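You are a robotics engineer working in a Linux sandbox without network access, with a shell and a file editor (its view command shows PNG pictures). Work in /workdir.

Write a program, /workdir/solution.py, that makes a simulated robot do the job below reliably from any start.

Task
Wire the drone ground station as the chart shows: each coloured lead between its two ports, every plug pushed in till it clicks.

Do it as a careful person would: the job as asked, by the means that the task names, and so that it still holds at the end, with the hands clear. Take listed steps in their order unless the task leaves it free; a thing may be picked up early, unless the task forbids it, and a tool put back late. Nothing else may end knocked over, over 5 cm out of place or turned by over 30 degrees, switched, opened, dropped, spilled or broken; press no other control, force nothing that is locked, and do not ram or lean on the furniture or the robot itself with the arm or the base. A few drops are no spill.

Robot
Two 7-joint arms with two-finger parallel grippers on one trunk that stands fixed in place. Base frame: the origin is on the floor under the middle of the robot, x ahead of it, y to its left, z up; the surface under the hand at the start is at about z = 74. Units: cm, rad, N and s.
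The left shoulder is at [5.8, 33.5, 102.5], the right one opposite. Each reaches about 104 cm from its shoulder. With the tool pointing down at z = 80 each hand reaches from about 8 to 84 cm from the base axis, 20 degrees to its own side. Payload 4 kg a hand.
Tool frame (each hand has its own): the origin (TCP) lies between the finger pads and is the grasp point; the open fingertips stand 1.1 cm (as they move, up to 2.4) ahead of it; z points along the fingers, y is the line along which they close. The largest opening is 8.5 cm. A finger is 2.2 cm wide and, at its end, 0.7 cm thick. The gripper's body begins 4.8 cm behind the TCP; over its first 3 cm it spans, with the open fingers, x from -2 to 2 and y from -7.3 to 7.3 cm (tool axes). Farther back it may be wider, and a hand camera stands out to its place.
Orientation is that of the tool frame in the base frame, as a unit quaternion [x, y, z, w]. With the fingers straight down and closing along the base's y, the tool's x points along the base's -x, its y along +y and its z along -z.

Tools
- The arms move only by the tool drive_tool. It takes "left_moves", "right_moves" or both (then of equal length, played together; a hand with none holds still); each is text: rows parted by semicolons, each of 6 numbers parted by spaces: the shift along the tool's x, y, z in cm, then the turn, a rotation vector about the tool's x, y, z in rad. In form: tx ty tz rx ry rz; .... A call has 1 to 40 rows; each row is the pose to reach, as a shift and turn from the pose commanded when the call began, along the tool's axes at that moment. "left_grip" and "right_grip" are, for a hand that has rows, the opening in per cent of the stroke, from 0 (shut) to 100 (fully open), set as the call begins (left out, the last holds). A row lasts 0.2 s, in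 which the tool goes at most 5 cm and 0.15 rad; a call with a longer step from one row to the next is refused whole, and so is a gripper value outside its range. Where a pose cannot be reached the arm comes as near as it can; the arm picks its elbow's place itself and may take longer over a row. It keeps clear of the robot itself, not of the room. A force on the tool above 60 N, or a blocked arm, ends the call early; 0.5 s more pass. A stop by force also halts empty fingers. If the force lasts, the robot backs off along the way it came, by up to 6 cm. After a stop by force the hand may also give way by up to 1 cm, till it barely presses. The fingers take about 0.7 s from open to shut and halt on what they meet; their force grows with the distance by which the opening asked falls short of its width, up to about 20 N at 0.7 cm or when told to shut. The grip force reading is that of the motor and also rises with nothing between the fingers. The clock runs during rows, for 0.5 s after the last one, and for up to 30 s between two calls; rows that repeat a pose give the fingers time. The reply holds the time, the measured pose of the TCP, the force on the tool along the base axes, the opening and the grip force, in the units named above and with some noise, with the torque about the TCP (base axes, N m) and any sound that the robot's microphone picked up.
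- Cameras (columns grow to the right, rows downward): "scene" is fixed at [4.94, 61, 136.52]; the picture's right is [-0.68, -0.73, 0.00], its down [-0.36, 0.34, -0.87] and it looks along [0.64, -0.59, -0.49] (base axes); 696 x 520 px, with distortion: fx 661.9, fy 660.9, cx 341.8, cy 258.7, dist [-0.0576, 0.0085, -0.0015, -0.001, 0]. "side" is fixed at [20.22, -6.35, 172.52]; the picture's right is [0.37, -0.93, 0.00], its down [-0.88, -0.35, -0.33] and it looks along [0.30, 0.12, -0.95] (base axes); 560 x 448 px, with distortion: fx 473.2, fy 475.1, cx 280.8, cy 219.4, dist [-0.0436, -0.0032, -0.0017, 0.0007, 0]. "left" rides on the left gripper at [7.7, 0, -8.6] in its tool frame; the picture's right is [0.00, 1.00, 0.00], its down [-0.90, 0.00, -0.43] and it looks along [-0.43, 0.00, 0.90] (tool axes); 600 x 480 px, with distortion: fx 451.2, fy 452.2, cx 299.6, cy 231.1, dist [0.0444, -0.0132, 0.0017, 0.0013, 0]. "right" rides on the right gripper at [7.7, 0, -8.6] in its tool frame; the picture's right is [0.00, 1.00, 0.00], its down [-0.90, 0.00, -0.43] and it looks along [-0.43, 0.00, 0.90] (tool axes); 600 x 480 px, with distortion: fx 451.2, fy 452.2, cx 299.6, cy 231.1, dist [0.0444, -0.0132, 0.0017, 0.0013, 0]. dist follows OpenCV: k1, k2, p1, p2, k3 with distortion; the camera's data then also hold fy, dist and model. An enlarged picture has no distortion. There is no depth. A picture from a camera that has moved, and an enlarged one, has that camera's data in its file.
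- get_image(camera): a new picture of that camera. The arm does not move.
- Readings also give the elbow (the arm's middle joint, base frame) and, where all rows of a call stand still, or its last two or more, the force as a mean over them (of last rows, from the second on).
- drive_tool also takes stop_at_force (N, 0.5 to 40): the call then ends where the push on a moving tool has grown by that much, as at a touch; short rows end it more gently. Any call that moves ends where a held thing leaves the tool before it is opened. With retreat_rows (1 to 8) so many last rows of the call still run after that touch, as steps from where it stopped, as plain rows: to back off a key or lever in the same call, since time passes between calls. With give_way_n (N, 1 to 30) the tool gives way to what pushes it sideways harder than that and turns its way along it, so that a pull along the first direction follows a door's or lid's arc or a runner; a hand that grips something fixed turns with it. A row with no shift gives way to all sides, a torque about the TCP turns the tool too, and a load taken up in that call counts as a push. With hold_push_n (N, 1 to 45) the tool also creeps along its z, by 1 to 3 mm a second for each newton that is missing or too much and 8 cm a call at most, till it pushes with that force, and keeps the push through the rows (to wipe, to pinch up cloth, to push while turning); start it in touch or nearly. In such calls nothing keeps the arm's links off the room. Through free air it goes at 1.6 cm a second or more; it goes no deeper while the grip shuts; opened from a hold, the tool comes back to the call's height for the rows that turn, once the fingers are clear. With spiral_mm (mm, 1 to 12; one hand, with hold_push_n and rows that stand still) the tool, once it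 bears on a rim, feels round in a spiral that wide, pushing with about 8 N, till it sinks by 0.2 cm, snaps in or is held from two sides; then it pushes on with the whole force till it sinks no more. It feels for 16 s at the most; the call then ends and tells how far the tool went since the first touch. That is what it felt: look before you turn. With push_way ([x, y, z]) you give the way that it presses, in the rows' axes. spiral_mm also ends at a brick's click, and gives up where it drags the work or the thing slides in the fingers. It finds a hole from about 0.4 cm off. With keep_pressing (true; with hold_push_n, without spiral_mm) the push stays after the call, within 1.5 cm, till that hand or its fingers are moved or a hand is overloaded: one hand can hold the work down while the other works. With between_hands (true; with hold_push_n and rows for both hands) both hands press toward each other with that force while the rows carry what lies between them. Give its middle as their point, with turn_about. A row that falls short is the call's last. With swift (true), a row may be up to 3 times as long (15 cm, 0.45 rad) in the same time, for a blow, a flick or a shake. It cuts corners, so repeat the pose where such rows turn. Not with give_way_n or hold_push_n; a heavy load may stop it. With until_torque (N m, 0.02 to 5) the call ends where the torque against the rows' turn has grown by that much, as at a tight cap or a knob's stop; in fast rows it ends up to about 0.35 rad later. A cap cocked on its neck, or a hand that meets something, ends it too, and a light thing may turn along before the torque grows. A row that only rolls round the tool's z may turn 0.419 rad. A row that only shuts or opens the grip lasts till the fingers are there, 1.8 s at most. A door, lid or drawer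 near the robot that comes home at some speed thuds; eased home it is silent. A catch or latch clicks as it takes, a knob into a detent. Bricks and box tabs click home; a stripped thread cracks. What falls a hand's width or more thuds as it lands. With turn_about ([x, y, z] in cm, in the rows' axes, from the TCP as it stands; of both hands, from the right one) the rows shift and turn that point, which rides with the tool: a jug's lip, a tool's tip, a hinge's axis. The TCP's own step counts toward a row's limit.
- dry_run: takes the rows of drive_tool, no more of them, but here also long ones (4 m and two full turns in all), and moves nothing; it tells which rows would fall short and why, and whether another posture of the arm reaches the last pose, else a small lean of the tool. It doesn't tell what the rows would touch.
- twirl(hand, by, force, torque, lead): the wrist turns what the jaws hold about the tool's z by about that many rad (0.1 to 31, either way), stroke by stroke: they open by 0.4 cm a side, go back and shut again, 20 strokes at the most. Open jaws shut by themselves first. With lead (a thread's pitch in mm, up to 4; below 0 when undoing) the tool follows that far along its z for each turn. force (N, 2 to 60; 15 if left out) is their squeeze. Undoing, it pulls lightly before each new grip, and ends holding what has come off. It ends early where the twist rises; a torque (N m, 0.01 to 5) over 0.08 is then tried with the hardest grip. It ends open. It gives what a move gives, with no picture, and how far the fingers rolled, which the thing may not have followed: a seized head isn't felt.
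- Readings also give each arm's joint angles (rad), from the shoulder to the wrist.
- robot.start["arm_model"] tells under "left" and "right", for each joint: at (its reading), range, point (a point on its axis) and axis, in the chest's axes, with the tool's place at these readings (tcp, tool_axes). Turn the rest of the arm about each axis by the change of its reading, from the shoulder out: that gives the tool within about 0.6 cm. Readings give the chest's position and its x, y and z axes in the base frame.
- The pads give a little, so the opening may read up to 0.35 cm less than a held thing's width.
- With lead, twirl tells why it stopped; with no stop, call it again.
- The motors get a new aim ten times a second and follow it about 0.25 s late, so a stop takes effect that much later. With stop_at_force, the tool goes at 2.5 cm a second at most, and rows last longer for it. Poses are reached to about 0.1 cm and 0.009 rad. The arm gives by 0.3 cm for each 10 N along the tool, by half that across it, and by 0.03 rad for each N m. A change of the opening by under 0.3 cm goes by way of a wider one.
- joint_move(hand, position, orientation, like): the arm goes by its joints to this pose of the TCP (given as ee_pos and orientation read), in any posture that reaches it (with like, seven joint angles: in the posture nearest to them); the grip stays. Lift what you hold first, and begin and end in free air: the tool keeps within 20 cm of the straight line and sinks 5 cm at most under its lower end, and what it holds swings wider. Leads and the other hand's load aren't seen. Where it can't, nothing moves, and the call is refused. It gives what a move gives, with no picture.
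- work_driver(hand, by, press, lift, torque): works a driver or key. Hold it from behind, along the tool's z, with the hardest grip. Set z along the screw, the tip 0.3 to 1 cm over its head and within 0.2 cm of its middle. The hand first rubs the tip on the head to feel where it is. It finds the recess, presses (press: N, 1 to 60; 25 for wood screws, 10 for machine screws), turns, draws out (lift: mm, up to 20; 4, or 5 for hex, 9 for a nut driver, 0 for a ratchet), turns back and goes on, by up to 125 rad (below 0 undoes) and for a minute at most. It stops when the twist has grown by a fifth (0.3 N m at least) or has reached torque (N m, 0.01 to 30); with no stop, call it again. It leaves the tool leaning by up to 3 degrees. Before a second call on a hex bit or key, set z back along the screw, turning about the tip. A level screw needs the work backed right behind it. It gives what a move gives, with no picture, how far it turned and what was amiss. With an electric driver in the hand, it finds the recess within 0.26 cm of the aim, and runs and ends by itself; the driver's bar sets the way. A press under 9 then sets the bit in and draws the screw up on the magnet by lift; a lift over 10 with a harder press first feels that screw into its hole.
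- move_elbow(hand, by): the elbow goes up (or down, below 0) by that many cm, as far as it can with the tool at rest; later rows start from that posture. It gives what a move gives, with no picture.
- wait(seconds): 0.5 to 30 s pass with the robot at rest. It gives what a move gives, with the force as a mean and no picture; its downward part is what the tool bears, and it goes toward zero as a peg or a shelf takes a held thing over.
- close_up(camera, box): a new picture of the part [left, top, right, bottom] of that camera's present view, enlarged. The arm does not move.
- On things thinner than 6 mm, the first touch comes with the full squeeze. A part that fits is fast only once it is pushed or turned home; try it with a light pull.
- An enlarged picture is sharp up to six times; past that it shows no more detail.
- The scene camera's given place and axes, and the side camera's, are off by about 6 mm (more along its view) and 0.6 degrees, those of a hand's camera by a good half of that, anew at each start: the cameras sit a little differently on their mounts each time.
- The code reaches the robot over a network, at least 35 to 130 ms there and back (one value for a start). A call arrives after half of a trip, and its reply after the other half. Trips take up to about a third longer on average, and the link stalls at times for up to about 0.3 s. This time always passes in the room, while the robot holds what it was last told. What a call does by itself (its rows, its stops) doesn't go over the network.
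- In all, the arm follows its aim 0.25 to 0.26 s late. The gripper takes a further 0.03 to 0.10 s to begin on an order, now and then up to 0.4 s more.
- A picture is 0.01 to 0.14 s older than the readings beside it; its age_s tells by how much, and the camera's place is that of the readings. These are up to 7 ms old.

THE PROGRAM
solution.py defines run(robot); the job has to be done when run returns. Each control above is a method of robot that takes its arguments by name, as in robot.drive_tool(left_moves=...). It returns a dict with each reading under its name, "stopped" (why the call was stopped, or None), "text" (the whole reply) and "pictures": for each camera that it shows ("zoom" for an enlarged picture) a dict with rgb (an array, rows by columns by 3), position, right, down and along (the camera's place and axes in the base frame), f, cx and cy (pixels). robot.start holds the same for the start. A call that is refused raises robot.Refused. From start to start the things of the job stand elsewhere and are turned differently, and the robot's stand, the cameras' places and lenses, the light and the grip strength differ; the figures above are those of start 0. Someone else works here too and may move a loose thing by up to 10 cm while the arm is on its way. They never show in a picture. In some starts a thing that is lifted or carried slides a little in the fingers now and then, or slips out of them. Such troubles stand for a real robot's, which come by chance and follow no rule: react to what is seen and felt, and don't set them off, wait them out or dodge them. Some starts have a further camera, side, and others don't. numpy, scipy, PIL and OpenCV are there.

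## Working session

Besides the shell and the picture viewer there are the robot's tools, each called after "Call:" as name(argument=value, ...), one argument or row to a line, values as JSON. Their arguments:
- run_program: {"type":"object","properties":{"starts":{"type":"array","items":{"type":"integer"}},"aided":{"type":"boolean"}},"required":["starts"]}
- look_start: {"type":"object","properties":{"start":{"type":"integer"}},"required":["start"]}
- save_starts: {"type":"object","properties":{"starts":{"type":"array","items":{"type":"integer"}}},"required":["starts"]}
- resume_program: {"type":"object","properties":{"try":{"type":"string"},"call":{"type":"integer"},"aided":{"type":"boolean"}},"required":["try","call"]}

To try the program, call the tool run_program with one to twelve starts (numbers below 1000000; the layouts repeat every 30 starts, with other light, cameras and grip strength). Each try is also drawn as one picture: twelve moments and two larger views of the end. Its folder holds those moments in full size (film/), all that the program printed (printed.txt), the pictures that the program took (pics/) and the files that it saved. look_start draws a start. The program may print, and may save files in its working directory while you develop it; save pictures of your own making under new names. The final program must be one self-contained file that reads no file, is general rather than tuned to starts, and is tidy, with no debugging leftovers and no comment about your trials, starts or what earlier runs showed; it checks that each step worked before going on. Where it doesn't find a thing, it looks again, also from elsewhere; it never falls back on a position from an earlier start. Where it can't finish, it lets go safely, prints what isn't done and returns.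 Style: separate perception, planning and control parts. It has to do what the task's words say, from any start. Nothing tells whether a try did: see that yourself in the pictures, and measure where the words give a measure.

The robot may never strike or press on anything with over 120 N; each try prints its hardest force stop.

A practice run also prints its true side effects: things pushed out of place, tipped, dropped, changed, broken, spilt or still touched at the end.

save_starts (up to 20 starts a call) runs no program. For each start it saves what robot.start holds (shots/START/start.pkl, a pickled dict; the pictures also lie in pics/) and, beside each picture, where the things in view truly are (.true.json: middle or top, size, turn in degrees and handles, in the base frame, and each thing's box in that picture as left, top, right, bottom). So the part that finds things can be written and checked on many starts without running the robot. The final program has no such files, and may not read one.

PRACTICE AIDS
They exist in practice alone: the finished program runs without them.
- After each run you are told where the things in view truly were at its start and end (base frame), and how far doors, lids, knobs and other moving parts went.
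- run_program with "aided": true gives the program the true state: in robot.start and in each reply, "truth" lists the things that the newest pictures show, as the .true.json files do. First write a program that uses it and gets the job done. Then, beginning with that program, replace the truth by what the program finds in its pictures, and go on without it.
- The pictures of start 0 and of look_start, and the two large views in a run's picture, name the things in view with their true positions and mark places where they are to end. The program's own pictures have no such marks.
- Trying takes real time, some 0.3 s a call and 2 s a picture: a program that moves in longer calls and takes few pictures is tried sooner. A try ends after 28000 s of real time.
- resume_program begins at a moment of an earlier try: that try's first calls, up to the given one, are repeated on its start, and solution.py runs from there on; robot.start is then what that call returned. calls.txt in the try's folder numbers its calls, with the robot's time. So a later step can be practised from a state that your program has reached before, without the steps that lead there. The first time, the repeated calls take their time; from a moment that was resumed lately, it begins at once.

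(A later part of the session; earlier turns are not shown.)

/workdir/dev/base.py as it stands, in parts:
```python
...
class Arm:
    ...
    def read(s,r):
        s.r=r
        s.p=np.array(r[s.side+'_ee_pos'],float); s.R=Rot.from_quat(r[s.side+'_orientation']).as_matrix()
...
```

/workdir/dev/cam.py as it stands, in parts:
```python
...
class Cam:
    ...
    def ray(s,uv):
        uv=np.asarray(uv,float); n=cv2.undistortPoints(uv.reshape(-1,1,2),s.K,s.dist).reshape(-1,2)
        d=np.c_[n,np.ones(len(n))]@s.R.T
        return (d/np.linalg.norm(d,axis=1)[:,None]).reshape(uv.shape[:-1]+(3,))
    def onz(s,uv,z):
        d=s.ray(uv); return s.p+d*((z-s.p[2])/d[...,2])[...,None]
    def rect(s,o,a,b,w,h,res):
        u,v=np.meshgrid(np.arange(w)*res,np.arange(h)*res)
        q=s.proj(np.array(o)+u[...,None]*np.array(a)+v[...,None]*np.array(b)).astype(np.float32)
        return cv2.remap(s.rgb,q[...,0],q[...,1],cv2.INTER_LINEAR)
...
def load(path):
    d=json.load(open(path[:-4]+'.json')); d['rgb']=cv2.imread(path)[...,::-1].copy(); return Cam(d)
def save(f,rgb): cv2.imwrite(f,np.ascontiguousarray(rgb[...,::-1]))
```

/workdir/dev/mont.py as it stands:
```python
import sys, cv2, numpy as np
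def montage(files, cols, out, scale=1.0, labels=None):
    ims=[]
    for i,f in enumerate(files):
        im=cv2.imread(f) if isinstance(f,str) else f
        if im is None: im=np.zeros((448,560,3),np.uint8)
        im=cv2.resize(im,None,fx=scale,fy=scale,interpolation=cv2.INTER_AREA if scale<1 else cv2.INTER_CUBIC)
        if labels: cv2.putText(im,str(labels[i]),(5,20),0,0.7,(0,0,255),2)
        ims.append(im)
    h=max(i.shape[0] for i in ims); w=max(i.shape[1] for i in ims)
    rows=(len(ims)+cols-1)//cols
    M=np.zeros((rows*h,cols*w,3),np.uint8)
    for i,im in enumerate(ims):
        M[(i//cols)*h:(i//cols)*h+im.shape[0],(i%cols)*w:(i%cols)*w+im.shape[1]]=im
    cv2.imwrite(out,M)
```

View /workdir/dev/m.png

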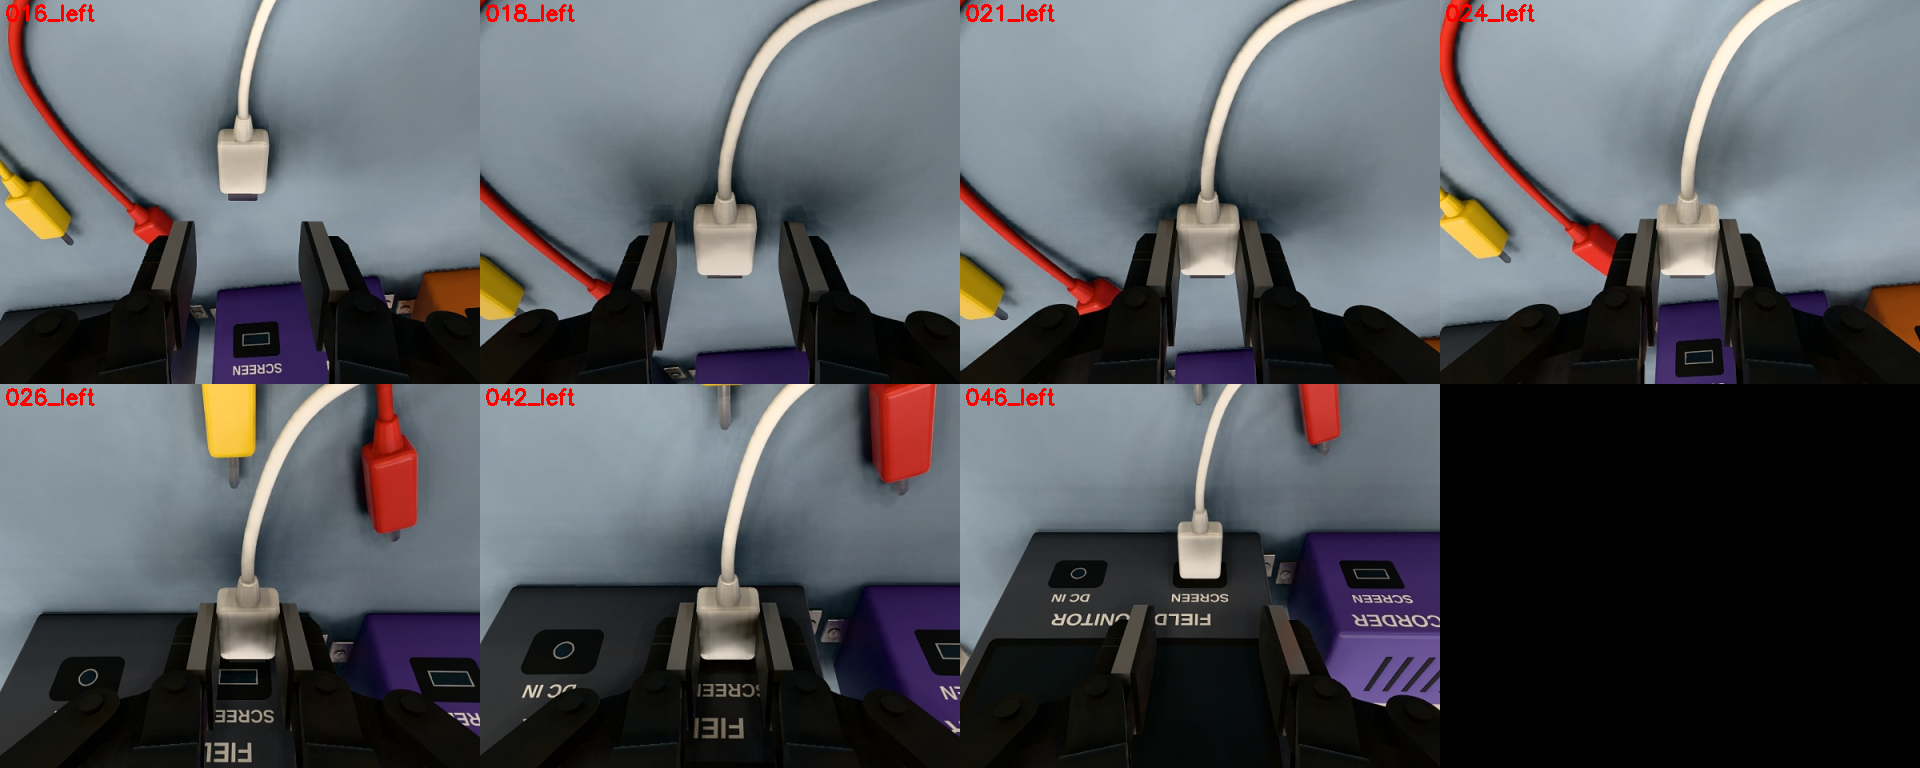

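```bash
cd /workdir; python3 -c "
import sys; sys.path.insert(0,'dev')
from mont import *
r=range(30)
montage([f'shots/{i}/pics/000_{\"left\" if i%2 else \"right\"}.png' for i in r],6,f'dev/m.png',0.5,list(r))
"
```

```text
(no output)
```

View /workdir/dev/m.png

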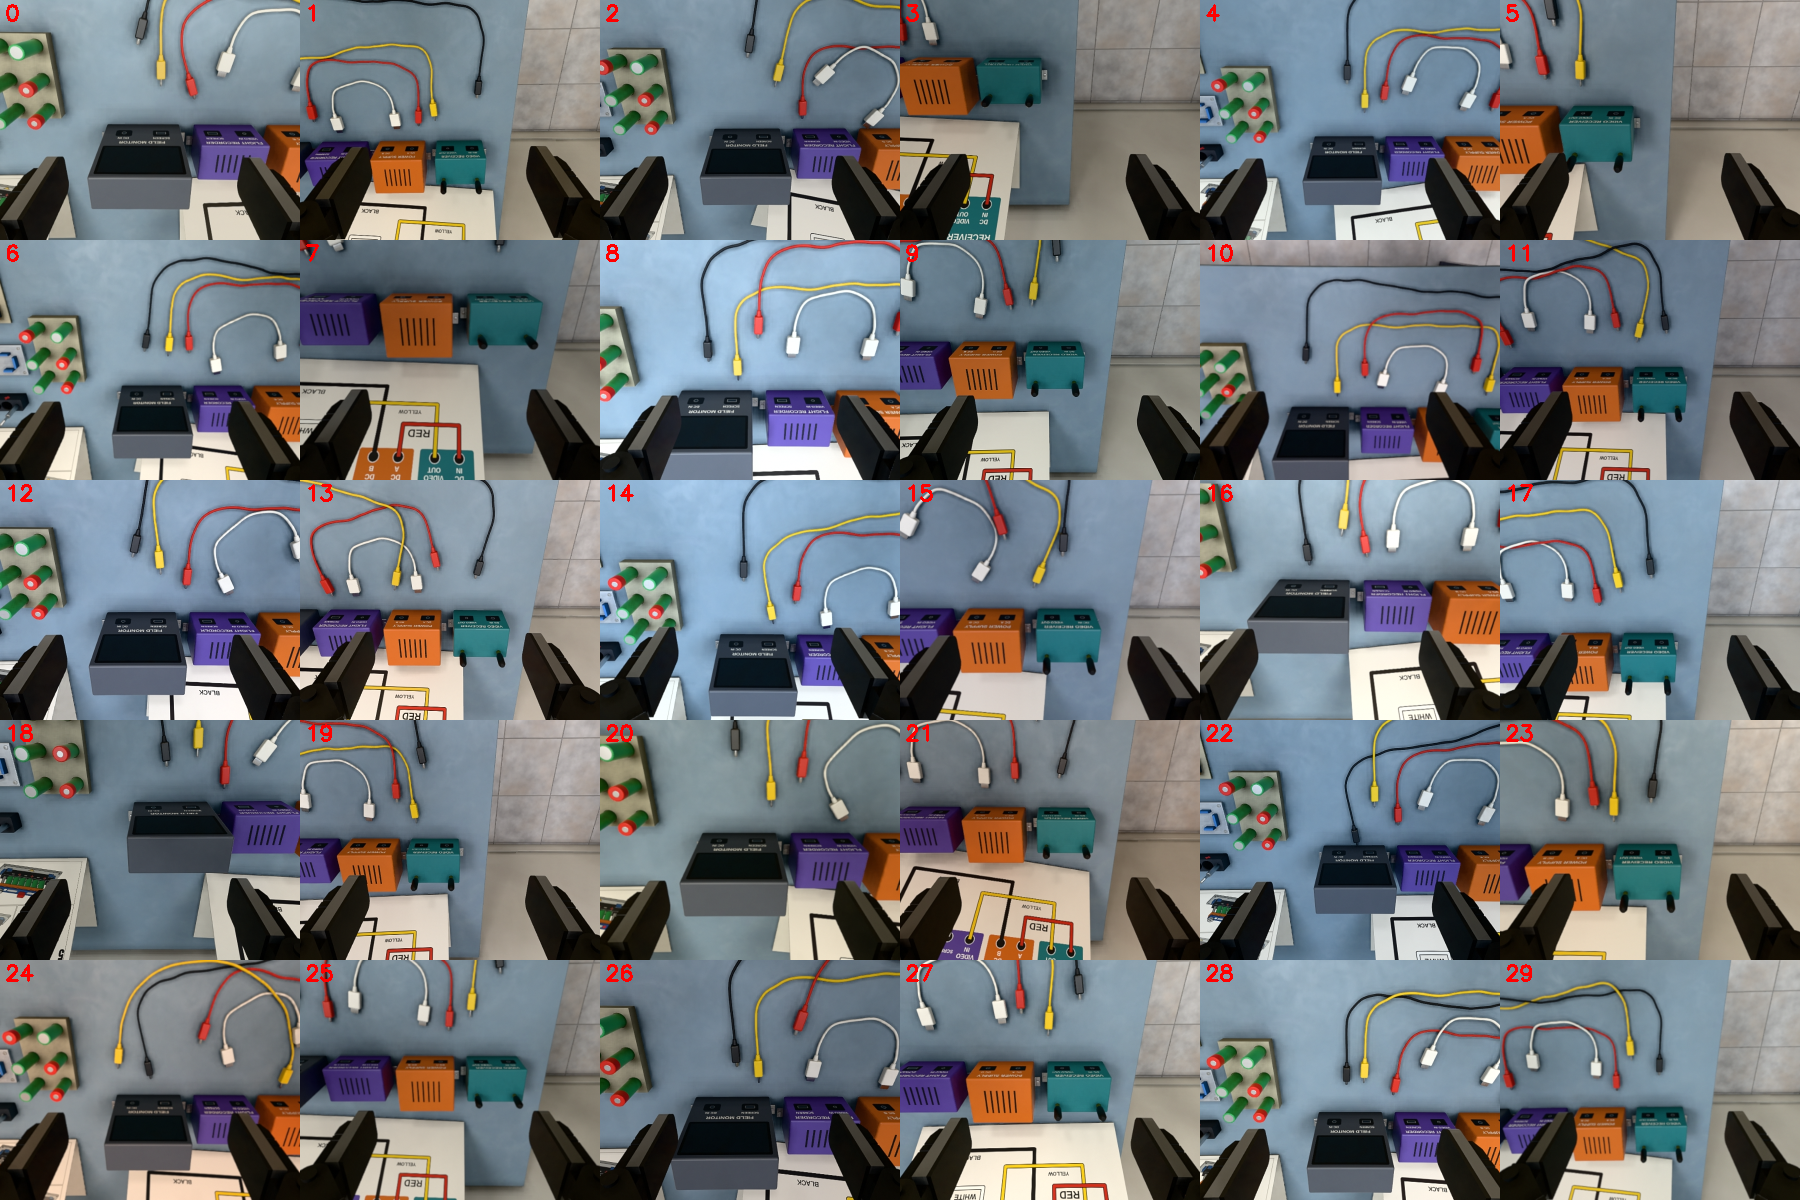

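```bash
cd /workdir; python3 -c "
import sys; sys.path.insert(0,'dev')
from cam import *
out=[]
for i,c,h,ax in ((14,'scene','right',0),(10,'scene','left',0),(5,'side','right',0),(18,'scene','left',1)):
    d=pickle.load(open(f'shots/{i}/start.pkl','rb')); C=Cam(d['pictures'][c]); p=np.array(d[h+'_ee_pos']); print(C.p-p)
    a=np.array([1,0,0] if ax==0 else [0,1,0])
    im=C.rect(p-12*a+[0,0,28],a,[0,0,-1],480,640,0.05); im=(255*(im/255.)**0.5).astype(np.uint8)
    for k in range(-12,13,2): cv2.line(im,(240+k*20,0),(240+k*20,640),(255,0,0) if k==0 else (0,255,0),1) if k%4==0 else 0
    for k in range(0,29,4): cv2.line(im,(0,560-k*20),(480,560-k*20),(255,0,0) if k==0 else (0,255,0),1)
    out.append(im)
save('dev/m.png',np.hstack(out))
"
```

```text
[ -4.48 -57.82  19.49]
[-4.26 48.11 36.3 ]
[-29.69 -54.44  13.9 ]
[-48.08  58.38  -1.17]
```

View /workdir/dev/m.png

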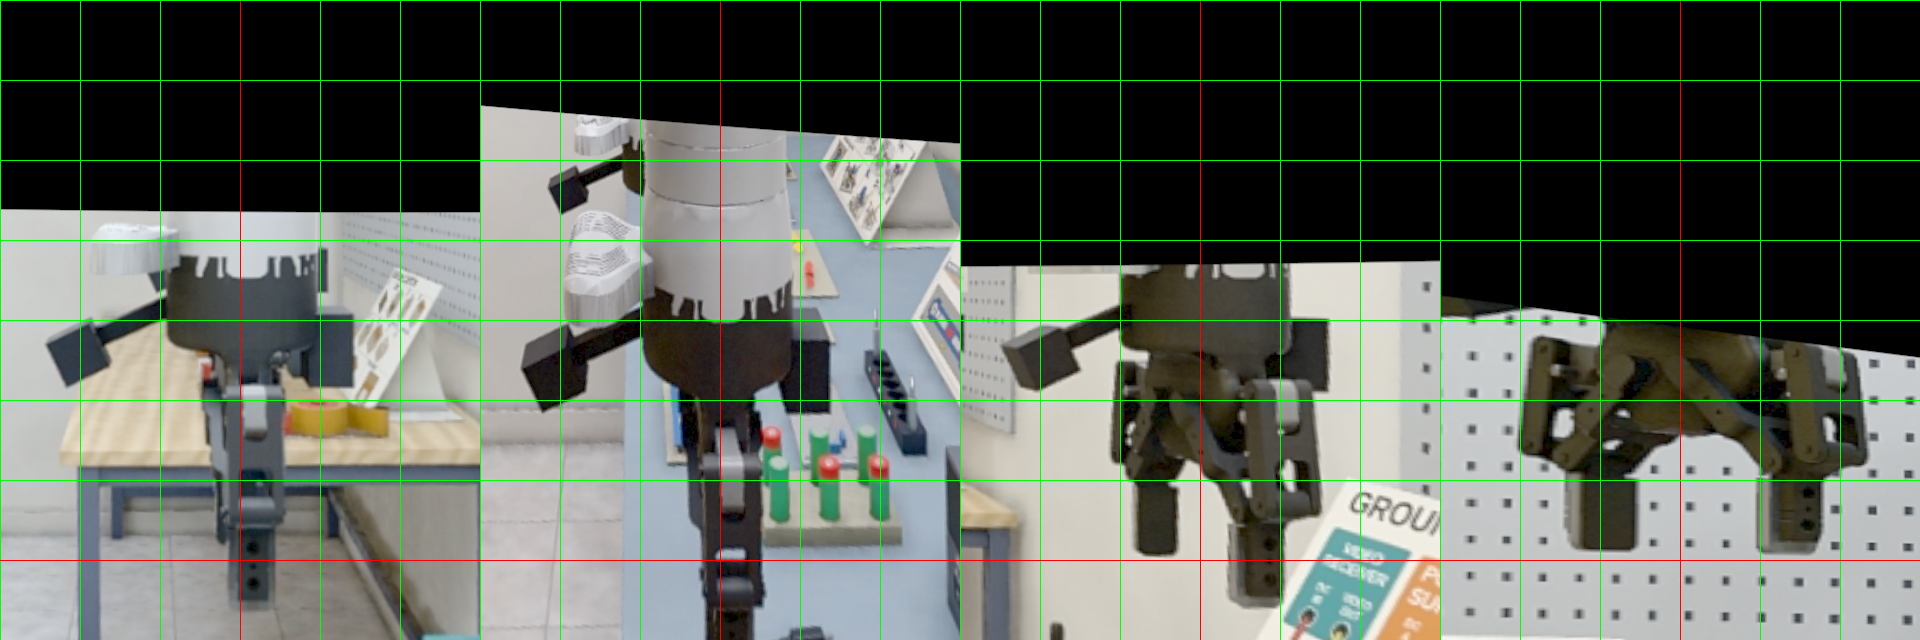

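```bash
cd /workdir; python3 -c "
import sys; sys.path.insert(0,'dev')
from cam import *
d=pickle.load(open('shots/0/start.pkl','rb'))
R=Cam(d['pictures']['right']); L=Cam(d['pictures']['left'])
def face(c,uv,x=63.9):
    r=c.ray(np.array(uv,float)); return np.round(c.p+r*(x-c.p[0])/r[0],1)
for n,c,fr,bk in (('monitor',R,[(176,355),(383,355)],[(183,417),(380,419)]),('teal',L,[(224,332),(357,332)],[(228,394),(352,394)]),('purple',R,[(392,292),(543,294)],[(396,358)]),('orange',L,[(57,335),(209,335)],[(198,415)])):
    F=[face(c,u) for u in fr]; print(n,F,[np.round(c.onz(np.array(u,float),F[0][2]),1) for u in bk])
print('antenna base',np.round(L.onz(np.array([[246.,384],[333,384]]),81.2),1), face(L,(243,422),68.8))
C=load('runs/003_start0/pics/007_zoom.png'); W=load('runs/004_start0/pics/016_left.png'); Rd=load('runs/004_start0/pics/026_left.png')
ims=[]
for c,ctr,yaw,zt in ((C,[58,17.4],-1,75.4),(C,[59,23],-16,75.4),(W,[52.4,-4.8],-11,75.2),(Rd,[56.5,-10],19,75.4)):
    a=np.array([np.cos(np.radians(yaw)),np.sin(np.radians(yaw)),0]); b=np.array([-a[1],a[0],0])
    col=[]
    for z in (zt,(zt+74)/2):
        im=c.rect(np.r_[ctr,z]-4*a+2*b,a,-b,400,200,0.02); im=(255*(im/255.)**0.7).astype(np.uint8)
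        for k in range(0,400,50): cv2.line(im,(k,0),(k,200),(255,0,0) if k==200 else (0,255,0),1)
        col.append(im)
    ims.append(np.vstack(col))
save('dev/m.png',np.hstack(ims))
"
```

```text
monitor [array([ 63.9, -24.9,  89.3]), array([ 63.9, -11.4,  89.3])] [array([ 69.3, -25. ,  89.3]), array([ 69.5, -11.2,  89.3])]
teal [array([63.9, 18.5, 81.2]), array([63.9, 29.3, 81.2])] [array([70.6, 18.4, 81.2]), array([70.6, 29.2, 81.2])]
purple [array([63.9, -9.5, 81.9]), array([63.9,  2.3, 82.1])] [array([70.6, -8.5, 81.9])]
orange [array([63.9,  5.3, 81.5]), array([63.9, 17.4, 81.6])] [array([72.7, 15.7, 81.5])]
antenna base [[69.4 20.  81.2]
 [69.4 27.5 81.2]] [68.8 20.3 85.8]
```

View /workdir/dev/m.png

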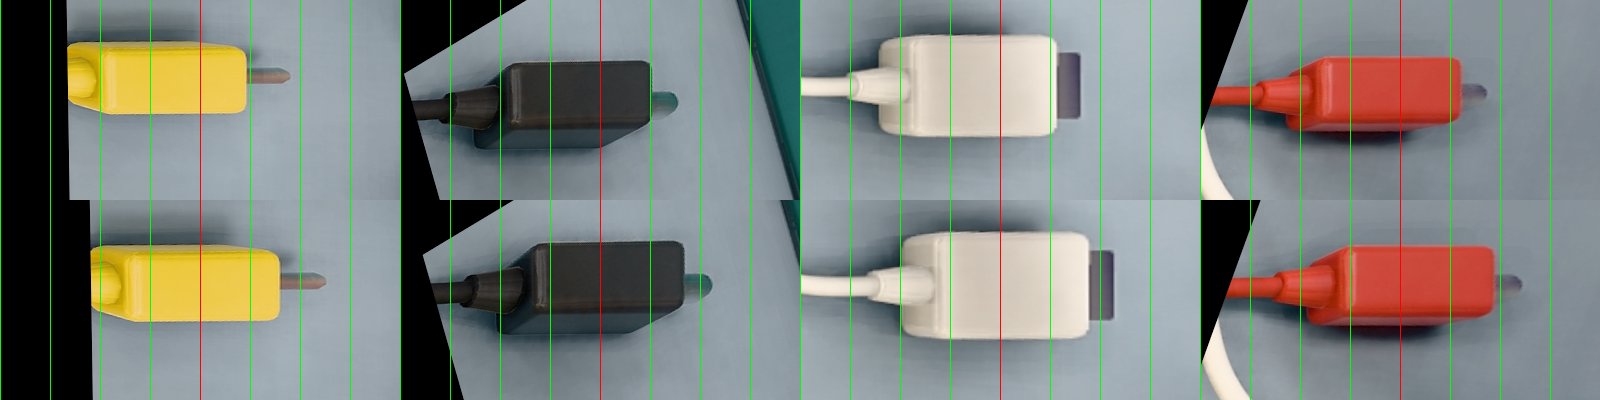

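```bash
cd /workdir; mkdir -p src; cat > src/a_geom.py <<'E'
"""Wires the drone ground station: four coloured leads, eight plugs, each pushed in till it clicks.

Lengths are in cm, angles in rad, forces in N; places are in the robot's base frame.
"""
from dataclasses import dataclass, field

import cv2
import numpy as np
from scipy import ndimage
from scipy.optimize import least_squares
from scipy.spatial.transform import Rotation

UP = np.array([0.0, 0.0, 1.0])
ROUGH_TABLE_Z = 74.0

# The four boxes from left to right: name, colour, middle along the row, width, height, depth.
BOXES = [
    ("video receiver", "teal", 20.2, 10.6, 7.2, 6.8),
    ("power supply", "orange", 6.8, 10.6, 7.6, 8.8),
    ("flight recorder", "purple", -6.6, 10.6, 7.2, 6.8),
    ("field monitor", "grey", -21.5, 13.6, 15.2, 5.6),
]
# Their ports from left to right: name, kind of socket, place along the row.
PORTS = [
    ("receiver DC IN", "dc", 22.9), ("receiver VIDEO OUT", "video", 17.5),
    ("supply DC A", "dc", 9.5), ("supply DC B", "dc", 4.1),
    ("recorder VIDEO IN", "video", -3.9), ("recorder SCREEN", "screen", -9.3),
    ("monitor SCREEN", "screen", -18.3), ("monitor DC IN", "dc", -24.7),
]
PORT_HEIGHT = 3.5


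# ---------------------------------------------------------------- geometry

def rotation(rotvec):
    return Rotation.from_rotvec(rotvec).as_matrix()


def rotvec(matrix):
    return Rotation.from_matrix(matrix).as_rotvec()


def turned(yaw, pitch=0.0, roll=0.0):
    """Axes (as columns) of a thing heading `yaw`, nose down by `pitch`."""
    return Rotation.from_euler("ZYX", [yaw, pitch, roll]).as_matrix()


def tool_axes(yaw, lean):
    """Fingers down and closing across the heading `yaw`, the wrist leaning back by `lean`."""
    return turned(yaw, -lean) @ np.diag([-1.0, 1.0, -1.0])


def wrap(angle):
    return (angle + np.pi) % (2 * np.pi) - np.pi


class View:
    """A picture with its camera; `mount` corrects the camera's place (shift, then turn, in its own axes)."""

    def __init__(self, picture, mount=np.zeros(6)):
        self.picture = picture
        self.rgb = np.ascontiguousarray(picture["rgb"])
        u, _, vt = np.linalg.svd(np.array([picture["right"], picture["down"], picture["along"]], float).T)
        self.position = np.asarray(picture["position"], float) + u @ vt @ mount[:3]
        self.axes = u @ vt @ rotation(mount[3:])
        self.focal = np.array([picture["f"], picture.get("fy", picture["f"])])
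        self.middle = np.array([picture["cx"], picture["cy"]])
        self.lens = np.asarray(picture.get("dist", np.zeros(5)), float)

    def project(self, points):
        """Pixels of points; those behind the camera or far outside its field land off the picture."""
        local = (np.asarray(points, float) - self.position) @ self.axes
        depth = np.maximum(local[..., 2], 1e-3)
        x, y = np.clip(local[..., 0] / depth, -1.5, 1.5), np.clip(local[..., 1] / depth, -1.5, 1.5)
        k1, k2, p1, p2, k3 = self.lens
        r2 = x * x + y * y
        gain = 1 + r2 * (k1 + r2 * (k2 + r2 * k3))
        bent = np.stack([x * gain + 2 * p1 * x * y + p2 * (r2 + 2 * x * x),
                         y * gain + 2 * p2 * x * y + p1 * (r2 + 2 * y * y)], -1)
        return bent * self.focal + self.middle

    def rays(self, pixels):
        pixels = np.asarray(pixels, float)
        matrix = np.array([[self.focal[0], 0, self.middle[0]], [0, self.focal[1], self.middle[1]], [0, 0, 1]])
        flat = cv2.undistortPoints(pixels.reshape(-1, 1, 2), matrix, self.lens).reshape(-1, 2)
        return (np.c_[flat, np.ones(len(flat))] @ self.axes.T).reshape(pixels.shape[:-1] + (3,))

    def on_plane(self, pixels, point, normal=UP):
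        rays = self.rays(pixels)
        return self.position + rays * (((point - self.position) @ normal) / (rays @ normal))[..., None]

    def shows(self, pixels, margin=0):
        height, width = self.rgb.shape[:2]
        return np.all((pixels >= margin) & (pixels <= np.array([width, height]) - 1 - margin), axis=-1)


def sample(image, pixels):
    """Values of an image at a grid (rows, columns, 2) of pixels; zero outside it."""
    pixels = pixels.astype(np.float32)
    return cv2.remap(image, pixels[..., 0], pixels[..., 1], cv2.INTER_LINEAR)


def grid(middle, across, down, half_width, half_height, step):
    """Points of a flat patch, as rows by columns by 3."""
    columns = np.arange(-round(half_width / step), round(half_width / step) + 1) * step
    rows = np.arange(-round(half_height / step), round(half_height / step) + 1) * step
    return middle + columns[None, :, None] * across + rows[:, None, None] * down


@dataclass
class Station:
    """The row of boxes. Its own axes: x into the boxes' fronts, y to the left, z up from the table."""
    origin: np.ndarray
    yaw: float
    ports: np.ndarray = None

    def __post_init__(self):
        self.axes = turned(self.yaw)
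        self.inward, self.left = self.axes[:, 0], self.axes[:, 1]
        self.table_z = self.origin[2]
        if self.ports is None:
            self.ports = self.to_base([[0.0, along, PORT_HEIGHT] for _, _, along in PORTS])

    def to_base(self, points):
        return self.origin + np.asarray(points, float) @ self.axes.T

    def to_own(self, points):
        return (np.asarray(points, float) - self.origin) @ self.axes

E
cat > src/b_station.py <<'E'

# ---------------------------------------------------------------- perception: boxes and ports

BOX_HUES = {"teal": (160, 197), "orange": (12, 36), "purple": (248, 290)}


def box_colour_masks(rgb):
    hsv = cv2.cvtColor(cv2.GaussianBlur(rgb, (0, 0), 1.0).astype(np.float32) / 255, cv2.COLOR_RGB2HSV)
    vivid = (hsv[..., 1] > 0.42) & (hsv[..., 2] > 0.1)
    return {name: vivid & (hsv[..., 0] > low) & (hsv[..., 0] < high) for name, (low, high) in BOX_HUES.items()}


def find_station(view):
    """Rough place of the row, from the colours of the three low boxes; None if they don't show."""
    masks = box_colour_masks(view.rgb)
    models, seeds = [], []
    for _, colour, along, width, height, depth in BOXES[:3]:
        spread = along + np.linspace(-0.46, 0.46, 7) * width
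        inside = [[x, y, z] for y in spread
                  for x, z in ((0, 0.5), (0, 1.6), (0.4, height), (0.5 * depth, height), (depth - 0.4, height))]
        outside = [[x, y, z] for y in spread for x, z in ((-0.5, 0), (-1.5, 0), (depth + 0.8, height))]
        models.append((masks[colour], np.array(inside), np.array(outside)))
        count, _, stats, middles = cv2.connectedComponentsWithStats(masks[colour].astype(np.uint8))
        for blob in 1 + np.argsort(-stats[1:count, cv2.CC_STAT_AREA])[:3]:
            spot = view.on_plane(middles[blob], (ROUGH_TABLE_Z + 0.8 * height) * UP)
            seeds.append(spot[:2] - [0.3 * depth, along])

    def scores(places, yaw):
        total = 0.0
        for mask, inside, outside in models:
            for points, sign in ((inside, 1.0), (outside, -0.6)):
                pixels = view.project(places[:, None] + points @ turned(yaw).T)
                total = total + sign * sample(mask.astype(np.float32), pixels).mean(axis=1) / len(models)
        return total

    def best_near(place, yaw, reach, swing):
        places = grid(np.r_[place[:2], ROUGH_TABLE_Z], *np.eye(3)[:2], reach, reach, reach / 8).reshape(-1, 3)
        yaws = yaw + np.linspace(-swing, swing, 9)
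        table = np.array([scores(places, angle) for angle in yaws])
        row, column = np.unravel_index(np.argmax(table), table.shape)
        return table[row, column], places[column], yaws[row]

    if not seeds:
        return None
    _, place, yaw = max((best_near(seed, 0.0, 6.0, 0.4) for seed in seeds), key=lambda found: found[0])
    score, place, yaw = best_near(place, yaw, 1.2, 0.08)
    return Station(place, yaw) if score > 0.6 else None


PORT_STEP = 0.04


def port_template(kind):
    """The bright rim of a socket, and the dark bezel round it, as seen square on."""
    across, down = np.moveaxis(grid(np.zeros(3), *np.eye(3)[:2], 1.6, 1.2, PORT_STEP)[..., :2], -1, 0)
    if kind == "screen":
        off_rim = np.maximum(np.abs(across) - 0.8, np.abs(down) - 0.325)
    else:
        off_rim = np.hypot(across, down) - (0.375 if kind == "dc" else 0.275)
    rim = np.exp(-0.5 * (off_rim / 0.07) ** 2)
    surround = (np.abs(across) > 1.4) | (np.abs(down) > 1.0)
    return rim.astype(np.float32), surround.astype(np.float32)


def peak(surface):
    """Height and (column, row) of the top of a surface, to a fraction of a cell."""
    row, column = np.unravel_index(np.argmax(surface[1:-1, 1:-1]), np.array(surface.shape) - 2)
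    patch = surface[row:row + 3, column:column + 3]
    shift = [np.clip(0.5 * (a - c) / min(a - 2 * b + c, -1e-9), -1, 1) for a, b, c in (patch[1], patch[:, 1])]
    return patch[1, 1], np.array([column + 1, row + 1]) + shift


def find_port(view, station, index, reach):
    """Pixel of the middle of an empty port within `reach` of where it is expected, or None."""
    points = grid(station.ports[index], -station.left, -UP, 1.6 + reach, 1.2 + reach, PORT_STEP)
    pixels = view.project(points)
    patch = sample(view.rgb.astype(np.float32), pixels)
    rim, surround = port_template(PORTS[index][1])
    tone = np.sqrt(patch.max(axis=2))
    _, rough = peak(cv2.matchTemplate(tone, rim + 0.7 * surround, cv2.TM_CCOEFF_NORMED))
    trim = (14, 14) if PORTS[index][1] == "screen" else (14, 24)
    match = cv2.matchTemplate(patch.mean(axis=2), rim[trim[0]:-trim[0], trim[1]:-trim[1]], cv2.TM_CCOEFF_NORMED)
    corner = np.round(rough).astype(int) + [trim[1] - 5, trim[0] - 5]
    score, fine = peak(match[corner[1]:corner[1] + 11, corner[0]:corner[0] + 11])
    column, row = corner + fine - [trim[1], trim[0]] + np.array(rim.shape[::-1]) // 2
    spot = points[0, 0] - column * PORT_STEP * station.left - row * PORT_STEP * UP
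    outline = spot + np.array([[a * station.left + b * UP] for a in (-1, 1) for b in (-0.6, 0.6)])
    if score < 0.6 or not view.shows(view.project(outline), 2).all():
        return None
    return view.project(spot)


def fit_station(sightings, station):
    """Ports' places and the hand cameras' mounts that best explain (side, picture, port, pixel) sightings.

    Returns the station, the mounts and the typical miss in pixels.
    """
    nominal = np.array([[0.0, along, PORT_HEIGHT] for _, _, along in PORTS])
    groups = {}
    for side, picture, index, pixel in sightings:
        groups.setdefault(id(picture), (side, picture, [], []))
        groups[id(picture)][2].append(index)
        groups[id(picture)][3].append(pixel)

    def unpack(values):
        ports = values[:3] + (nominal + values[16:].reshape(-1, 3)) @ turned(values[3]).T
        return ports, {"left": values[4:10], "right": values[10:16]}

    def misses(values):
        ports, mounts = unpack(values)
        return np.concatenate([(View(picture, mounts[side]).project(ports[indices]) - pixels).ravel()
                               for side, picture, indices, pixels in groups.values()])

    def residuals(values):
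        usual = np.r_[np.tile([0.4] * 3 + [0.007] * 3, 2), np.full(nominal.size, 0.1)]
        return np.r_[misses(values) / 0.25, values[4:] / usual]

    start = np.r_[station.origin, station.yaw, np.zeros(12 + nominal.size)]
    values = least_squares(residuals, start, x_scale="jac").x
    values = least_squares(residuals, values, x_scale="jac", loss="soft_l1", f_scale=2.0).x
    ports, mounts = unpack(values)
    return Station(values[:3], values[3], ports), mounts, float(np.median(np.abs(misses(values))))

E
cat > dev/t1.py <<'E'
import sys,time,pickle; sys.path.insert(0,'dev')
exec(open('src/a_geom.py').read()+open('src/b_station.py').read())
for i in range(30):
    d=pickle.load(open(f'shots/{i}/start.pkl','rb'))
    o=[]
    t=time.time()
    for c in ('left','right','scene','side'):
        s=find_station(View(d['pictures'][c]))
        o.append('None'.ljust(18) if s is None else f'{s.origin[0]:5.1f} {s.origin[1]:5.1f} {np.degrees(s.yaw):5.1f} ')
    print(i,' | '.join(o),round(time.time()-t,1))
E
python3 dev/t1.py
```

```text
0  63.9   3.9   0.0  | None               |  63.8   3.9  -1.1  |  63.7   3.0   0.0  0.6
1  63.8  -2.0   0.0  | None               |  62.6  -0.9   0.0  |  64.9   0.1   0.0  0.6
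2  58.9   8.0   0.0  | None               |  60.3   7.6   0.0  |  60.2   8.4   3.4  0.7
3  49.3  13.4   0.0  |  48.9  13.4   0.0  |  48.1  15.1   0.0  |  49.5  13.8   0.0  0.7
4 None               | None               |  64.0  15.0   0.0  |  63.8  12.9   0.0  0.7
5 None               | None               |  60.7   7.1   0.0  |  59.5   8.4   0.0  0.7
6  64.9   7.8   0.0  | None               |  63.9   8.9   0.0  |  65.1   7.2   3.4  0.6
7  53.9  -6.7   0.0  | None               |  54.6  -7.1   1.1  |  55.2  -8.6   0.0  0.7
8  54.2  13.5  -1.1  | None               |  54.6  12.9   0.0  |  54.4  14.8   1.1  0.8
9  54.3  -6.5   0.0  | None               |  54.6  -7.0   0.0  |  56.4 -10.2   2.3  0.7
10  69.2  -2.2   0.0  | None               |  69.6  -1.8   0.0  |  73.5  -5.2   1.1  0.7
11  59.1  -1.3   0.0  | None               |  60.8  -2.7   1.1  |  59.1  -1.4   0.0  0.7
12  58.9   8.5   0.0  | None               |  59.6   8.4   0.0  |  59.7   8.5   1.1  0.7
13  58.8   2.9   0.0  | None               |  59.5   3.8   0.0  |  57.9   3.7   0.0  0.7
14  64.9   8.3   0.0  | None               |  65.0   8.7   1.1  |  65.0   7.2   1.1  0.7
15  64.1   2.7   0.0  | None               |  65.1   1.3   0.0  |  64.5   4.4   0.0  0.7
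16  54.4   8.0   0.0  |  54.1   7.4  -1.1  |  54.3   8.1   1.1  |  54.5   7.9   1.1  0.8
17  69.0   3.6   0.0  | None               |  67.6   5.3   1.1  |  68.8   2.0   1.1  0.7
18  53.6   3.5   0.0  | None               |  58.4  -0.0   3.4  |  54.5   2.9   0.0  0.7
19  59.4   7.8   0.0  |  59.6   7.7   0.0  |  59.3   8.3   0.0  |  59.5   8.0   1.1  0.6
20  54.3   7.7   0.0  | None               |  54.6   8.3   0.0  |  55.0   6.5   0.0  0.7
21  49.0   2.6   0.0  | None               |  49.1   2.1   0.0  |  48.7   2.3   0.0  0.7
22  59.4   7.8   0.0  | None               |  58.1   9.6   0.0  |  59.2   8.6   1.1  0.7
23  59.0  13.1   0.0  | None               |  58.2  12.1   0.0  |  58.7  12.4   0.0  0.6
24  59.1   3.2   0.0  | None               |  58.7   2.4   0.0  |  59.0   1.9   1.1  0.7
25  54.0  -1.7   0.0  | None               |  55.2  -2.0   1.1  |  54.7  -1.9  -1.1  0.8
26  64.0  -1.3   0.0  | None               |  64.5  -1.4   1.1  |  63.7  -0.7   1.1  0.7
27  54.3  -6.6   0.0  | None               |  55.3  -5.5   0.0  |  53.8  -7.2   1.1  0.6
28  63.7   8.1   0.0  | None               |  62.8   8.8   0.0  |  64.4   8.7   0.0  0.7
29  64.4  -1.4   1.1  | None               |  64.6  -2.3   0.0  |  65.2  -4.7   1.1  0.7
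```

```bash
cd /workdir; cat > src/e_control.py <<'E'

# ---------------------------------------------------------------- control: one arm

CAMERA_PLACE = np.array([7.7, 0.0, -8.6])
CAMERA_AIM = np.array([-0.43, 0.0, 0.903])
STROKE = 8.5


@dataclass
class Pose:
    place: np.ndarray
    axes: np.ndarray

    def shifted(self, shift):
        return Pose(self.place + shift, self.axes)

    def toward(self, other, share):
        turn = rotvec(self.axes.T @ other.axes)
        return Pose(self.place + share * (other.place - self.place), self.axes @ rotation(share * turn))

    def apart(self, other):
        """Distance and angle to another pose."""
        return np.linalg.norm(other.place - self.place), np.linalg.norm(rotvec(self.axes.T @ other.axes))

    def carry(self, other):
        """A pose given in this pose's frame, in the outer frame."""
        return Pose(self.place + self.axes @ other.place, self.axes @ other.axes)

    def inverse(self):
        return Pose(-self.axes.T @ self.place, self.axes.T)


def looking_at(spot, yaw, lean, distance):
    """Tool pose at which the hand's camera has `spot` in the middle of its picture."""
    axes = tool_axes(yaw, lean)
    return Pose(spot - axes @ (CAMERA_PLACE + distance * CAMERA_AIM), axes)


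class Arm:
    """Moves one hand through poses given in the base frame, and keeps its latest readings."""

    def __init__(self, robot, side):
        self.robot, self.side = robot, side
        self.sign = 1.0 if side == "left" else -1.0
        self.mount = np.zeros(6)
        self.read(robot.start)
        self.aim = self.pose

    def read(self, reply):
        self.pose = Pose(np.array(reply[f"{self.side}_ee_pos"], float),
                         Rotation.from_quat(reply[f"{self.side}_orientation"]).as_matrix())
        self.force = np.array(reply[f"{self.side}_force"], float)
        self.width = reply[f"{self.side}_width"]
        self.joints = np.array(reply[f"{self.side}_joint angles"], float)
        return reply

    def rows_through(self, poses, step, turn_step):
        rows, last = [], self.aim
        for pose in poses:
            distance, angle = last.apart(pose)
            count = int(max(1, np.ceil(distance / step), np.ceil(angle / turn_step)))
            rows += [last.toward(pose, (k + 1) / count) for k in range(count)]
            last = pose
        return rows

    def as_text(self, rows):
        back = self.aim.inverse()
        steps = [back.carry(row) for row in rows]
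        return "; ".join(" ".join(f"{value:.4f}" for value in np.r_[step.place, rotvec(step.axes)]) for step in steps)

    def move(self, *poses, step=3.5, turn_step=0.1, rest=1, opening=None, **options):
        """Goes through the poses in straight lines; returns the last reply."""
        rows = self.rows_through(poses, step, turn_step)
        rows += rows[-1:] * rest
        if opening is not None:
            options[f"{self.side}_grip"] = float(np.clip(100 * opening / STROKE, 0, 100))
        for first in range(0, len(rows), 40):
            part = rows[first:first + 40]
            reply = self.read(self.robot.drive_tool(**{f"{self.side}_moves": self.as_text(part)}, **options))
            distance, angle = self.pose.apart(part[-1])
            astray = reply["stopped"] or "hold_push_n" in options or distance > 1.0 or angle > 0.06
            self.aim = self.pose if astray else part[-1]
            if reply["stopped"]:
                break
        return reply

    def look(self):
        reply = self.read(self.robot.get_image(camera=self.side))
        return View(reply["pictures"][self.side], self.mount)

E
cat > dev/rec.py <<'E'

import pickle as _pk, time as _t, os as _os
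class Rec:
    """dev only: logs calls, keeps replies with pictures"""
    def __init__(s,robot):
        s._r=robot; s.start=robot.start; s.Refused=robot.Refused; s.n=0; s.t0=_t.time(); s.log=[]; s.f=open('trace.txt','w'); s.tag=''; s.last=robot.start
    def __getattr__(s,name):
        fn=getattr(s._r,name)
        def call(**kw):
            s.n+=1
            try: r=fn(**kw)
            except s.Refused as e:
                print(s.n,name,'REFUSED',e,file=s.f,flush=True); raise
            side='left' if any(k.startswith('left') for k in kw) or kw.get('camera')=='left' or kw.get('hand')=='left' else 'right'
            extra=[l[:170] for l in r['text'].split('\n') if not l.startswith(('left_','right_','chest','clock','left joints','right joints','taken'))]
            opt={k:(np.round(v,2).tolist() if not isinstance(v,str) else v) for k,v in kw.items() if not k.endswith('_moves')}
            if side+'_ee_pos' in r:
                print(s.n,f"[{_t.time()-s.t0:.0f}]",r['clock'],name[:5],side[0],opt,r[side+'_ee_pos'],'F',r[side+'_force'],'w',r[side+'_width'],'j',np.round(r[side+'_joint angles'],1).tolist(),extra,file=s.f,flush=True)
                s.last=r
            else: print(s.n,name,side[0],extra,file=s.f,flush=True)
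            if r.get('pictures'):
                q={k:v for k,v in r.items() if k not in('pictures','text')}
                q['pictures']={c:{**{k:v for k,v in p.items() if k!='rgb'},'png':cv2.imencode('.png',p['rgb'][...,::-1])[1].tobytes()} for c,p in r['pictures'].items()}
                import inspect
                q['n']=s.n; q['by']=[f.function for f in inspect.stack()[1:5]]
                with open('log.pkl','ab') as f: _pk.dump(q,f)
            return r
        return call
E
cat > dev/e3.py <<'E'
def run(robot):
    robot=Rec(robot)
    arms={s:Arm(robot,s) for s in ('left','right')}
    L,R=arms['left'],arms['right']
    park=lambda a: a.move(Pose(np.array([40,a.sign*42,108.]),tool_axes(0,0)))
    park(R)
    L.move(Pose(np.array([38,4,112.]),tool_axes(0,0)),rest=2)
    st=find_station(L.look()); print(st.origin,st.yaw)
    sightings=[]
    for a in (L,R):
        for along,yaw,lean,dist in ((15,0.45,0.45,25),(14,0,0,28),(2,0,0.5,24),(2,-0.5,0.15,27)):
            a.move(looking_at(st.to_base([0,a.sign*along-1,PORT_HEIGHT]),st.yaw+a.sign*yaw,lean,dist),rest=3)
            v=a.look()
            f=[]
            for i in range(8):
                px=find_port(v,st,i,1.6)
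                if px is not None: sightings.append((a.side,v.picture,i,px)); f.append(i)
            print(a.side,f)
        a.move(looking_at(st.to_base([-12,0,0]),st.yaw,-0.3,48),rest=2); a.look()
        park(a)
    st,m,miss=fit_station(sightings,st)
    print(np.round(st.origin,2),round(st.yaw,4),miss,{k:np.round(v,4).tolist() for k,v in m.items()}); print(np.round(st.to_own(st.ports),2).T.tolist())
    _pk.dump((st.origin,st.yaw,st.ports,m),open('calib.pkl','wb'))
E
cat src/a_geom.py src/b_station.py src/e_control.py dev/rec.py dev/e3.py > solution.py
```

```text
(no output)
```

Call:
run_program(
  starts=[0,3,10],
  aided=true,
)

```text
start 0: the program crashed; ended at 5 s after 3 calls; force stops 0; side effects: none; picture: runs/005_start0/film.png
truly, at the start (base frame, cm): black lead middle [41.0, 5.6, 74.3]; black plug middle [59.0, 23.0, 74.7], turned -106.0 degrees; black plug middle [47.3, -18.4, 74.7], turned -106.0 degrees; yellow lead middle [45.3, 1.3, 74.3]; yellow plug middle [58.0, 17.4, 74.7], turned -91.0 degrees; yellow plug middle [53.8, -15.2, 74.7], turned -89.0 degrees; red lead middle [43.8, -2.4, 74.3]; red plug middle [48.2, 10.9, 74.7], turned -74.0 degrees; red plug middle [56.5, -10.0, 74.7], turned -71.0 degrees; white lead middle [47.2, 2.9, 74.3]; white plug middle [54.9, 8.0, 74.6], turned -101.0 degrees; white plug middle [52.4, -4.8, 74.6], turned -101.0 degrees; battery cell middle [49.8, -34.4, 78.0], turned -90.0 degrees; battery cell middle [55.0, -34.4, 78.0], turned -90.0 degrees; battery cell middle [60.2, -34.4, 78.0], turned -90.0 degrees; battery cell middle [49.8, -39.6, 78.0], turned -90.0 degrees
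truly, at the end (base frame, cm): black lead middle [41.0, 5.6, 74.3]; black plug middle [59.0, 23.0, 74.7], turned -106.0 degrees; black plug middle [47.3, -18.4, 74.7], turned -106.0 degrees; yellow lead middle [45.3, 1.3, 74.3]; yellow plug middle [58.0, 17.4, 74.7], turned -91.0 degrees; yellow plug middle [53.8, -15.2, 74.7], turned -89.0 degrees; red lead middle [43.8, -2.4, 74.3]; red plug middle [48.2, 10.9, 74.7], turned -74.0 degrees; red plug middle [56.5, -10.0, 74.7], turned -71.0 degrees; white lead middle [47.2, 2.9, 74.3]; white plug middle [54.9, 8.0, 74.6], turned -101.0 degrees; white plug middle [52.4, -4.8, 74.6], turned -101.0 degrees; battery cell middle [49.8, -39.6, 78.0], turned -90.0 degrees; battery cell middle [49.8, -34.4, 78.0], turned -90.0 degrees; battery cell middle [55.0, -39.6, 78.0], turned -90.0 degrees; battery cell middle [55.0, -34.4, 78.0], turned -90.0 degrees
Traceback (most recent call last):
  File "solution.py", line 378, in run
    st=find_station(L.look()); print(st.origin,st.yaw)
                    ~~~~~~^^
  File "solution.py", line 340, in look
    reply = self.read(self.robot.get_image(camera=self.side))
  File "solution.py", line 302, in read
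    self.pose = Pose(np.array(reply[f"{self.side}_ee_pos"], float),
                              ~~~~~^^^^^^^^^^^^^^^^^^^^^^^
KeyError: 'left_ee_pos'

start 3: the program crashed; ended at 8 s after 3 calls; force stops 0; side effects: none; picture: runs/005_start3/film.png
truly, at the start (base frame, cm): black lead middle [21.8, 13.8, 74.2]; black plug middle [35.6, 34.4, 74.7], turned -94.0 degrees; black plug middle [32.6, -8.5, 74.7], turned -94.0 degrees; yellow lead middle [27.0, 11.2, 74.3]; yellow plug middle [35.9, 28.9, 74.7], turned -83.0 degrees; yellow plug middle [39.9, -3.9, 74.7], turned -83.0 degrees; red lead middle [33.6, 4.2, 74.4]; red plug middle [44.4, 13.0, 74.7], turned -101.0 degrees; red plug middle [40.1, -9.6, 74.7], turned -101.0 degrees; white lead middle [37.8, 11.7, 74.3]; white plug middle [44.3, 18.3, 74.6], turned -89.0 degrees; white plug middle [44.5, 5.3, 74.6], turned -89.0 degrees; battery cell middle [40.0, -24.4, 78.0], turned -90.0 degrees; battery cell middle [34.8, -24.4, 78.0], turned -90.0 degrees; battery cell middle [45.2, -24.4, 78.0], turned -90.0 degrees; battery cell middle [40.0, -29.6, 78.0], turned -90.0 degrees
truly, at the end (base frame, cm): 
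Traceback (most recent call last):
  File "solution.py", line 378, in run
    st=find_station(L.look()); print(st.origin,st.yaw)
                    ~~~~~~^^
  File "solution.py", line 340, in look
    reply = self.read(self.robot.get_image(camera=self.side))
  File "solution.py", line 302, in read
    self.pose = Pose(np.array(reply[f"{self.side}_ee_pos"], float),
                              ~~~~~^^^^^^^^^^^^^^^^^^^^^^^
KeyError: 'left_ee_pos'

start 10: the program crashed; ended at 5 s after 3 calls; force stops 0; side effects: none; picture: runs/005_start10/film.png
truly, at the start (base frame, cm): black lead middle [45.1, -2.7, 74.3]; black plug middle [59.7, 17.3, 74.7], turned -96.0 degrees; black plug middle [55.1, -25.5, 74.7], turned -96.0 degrees; yellow lead middle [51.8, -2.9, 74.3]; yellow plug middle [62.6, 13.8, 74.7], turned -89.0 degrees; yellow plug middle [63.2, -19.1, 74.7], turned -91.0 degrees; red lead middle [49.1, -2.1, 74.5]; red plug middle [57.4, 9.8, 74.7], turned -87.0 degrees; red plug middle [58.6, -13.2, 74.7], turned -88.0 degrees; white lead middle [55.9, -1.6, 74.3]; white plug middle [63.5, 3.6, 74.6], turned -100.0 degrees; white plug middle [61.2, -9.2, 74.6], turned -100.0 degrees; battery cell middle [54.8, -39.4, 78.0], turned -90.0 degrees; battery cell middle [60.0, -39.4, 78.0], turned -90.0 degrees; battery cell middle [54.8, -44.6, 78.0], turned -90.0 degrees; battery cell middle [65.2, -39.4, 78.0], turned -90.0 degrees
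truly, at the end (base frame, cm): black lead middle [45.1, -2.7, 74.3]; black plug middle [59.7, 17.3, 74.7], turned -96.0 degrees; black plug middle [55.1, -25.5, 74.7], turned -96.0 degrees; yellow lead middle [51.8, -2.9, 74.3]; yellow plug middle [62.6, 13.8, 74.7], turned -89.0 degrees; yellow plug middle [63.2, -19.1, 74.7], turned -91.0 degrees; red lead middle [49.1, -2.1, 74.5]; red plug middle [57.4, 9.8, 74.7], turned -87.0 degrees; red plug middle [58.6, -13.2, 74.7], turned -88.0 degrees; white lead middle [55.9, -1.6, 74.3]; white plug middle [63.5, 3.6, 74.6], turned -100.0 degrees; white plug middle [61.2, -9.2, 74.6], turned -100.0 degrees; battery cell middle [54.8, -44.6, 78.0], turned -90.0 degrees; battery cell middle [54.8, -39.4, 78.0], turned -90.0 degrees; battery cell middle [60.0, -44.6, 78.0], turned -90.0 degrees; battery cell middle [60.0, -39.4, 78.0], turned -90.0 degrees
Traceback (most recent call last):
  File "solution.py", line 378, in run
    st=find_station(L.look()); print(st.origin,st.yaw)
                    ~~~~~~^^
  File "solution.py", line 340, in look
    reply = self.read(self.robot.get_image(camera=self.side))
  File "solution.py", line 302, in read
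    self.pose = Pose(np.array(reply[f"{self.side}_ee_pos"], float),
                              ~~~~~^^^^^^^^^^^^^^^^^^^^^^^
KeyError: 'left_ee_pos'
```

```bash
cd /workdir; cat runs/005_start3/trace.txt; python3 -c "
import pickle,numpy as np
from scipy.spatial.transform import Rotation as R
for s in ('left','right'):
    o=[]
    for i in range(30):
        d=pickle.load(open(f'shots/{i}/start.pkl','rb')); p=d['pictures'][s]; M=R.from_quat(d[s+'_orientation']).as_matrix()
        o.append(np.r_[M.T@(p['position']-d[s+'_ee_pos']),M.T@p['along']])
    print(np.mean(o,0).round(4),np.std(o,0).round(4))
"
python3 - <<'E'
import re
s=open('/workdir/src/e_control.py').read()
s=s.replace('''        reply = self.read(self.robot.get_image(camera=self.side))
        return View(reply["pictures"][self.side], self.mount)''','''        return View(self.robot.get_image(camera=self.side)["pictures"][self.side], self.mount)''')
open('/workdir/src/e_control.py','w').write(s)
E
cat src/a_geom.py src/b_station.py src/e_control.py dev/rec.py dev/e3.py > solution.py
```

```text
1 [3] 4.4 drive r {} [39.88, -42.12, 108.08] F [1.4, -0.8, 0.0] w 8.49 j [-1.3, 0.3, -1.3, 1.6, 0.3, 1.4, 3.1] []
2 [5] 7.7 drive l {} [38.04, 3.89, 111.81] F [-0.2, -0.3, -0.1] w 8.5 j [1.5, 0.8, 1.9, 1.3, -0.9, 2.0, -3.1] []
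3 get_image l []
[ 7.6838e+00 -7.8000e-03 -8.6109e+00 -4.3010e-01  0.0000e+00  9.0280e-01] [0.0238 0.0263 0.0212 0.0009 0.001  0.0004]
[ 7.6819e+00  1.9000e-03 -8.6051e+00 -4.3010e-01  0.0000e+00  9.0280e-01] [0.0149 0.0166 0.0177 0.0009 0.001  0.0004]
```

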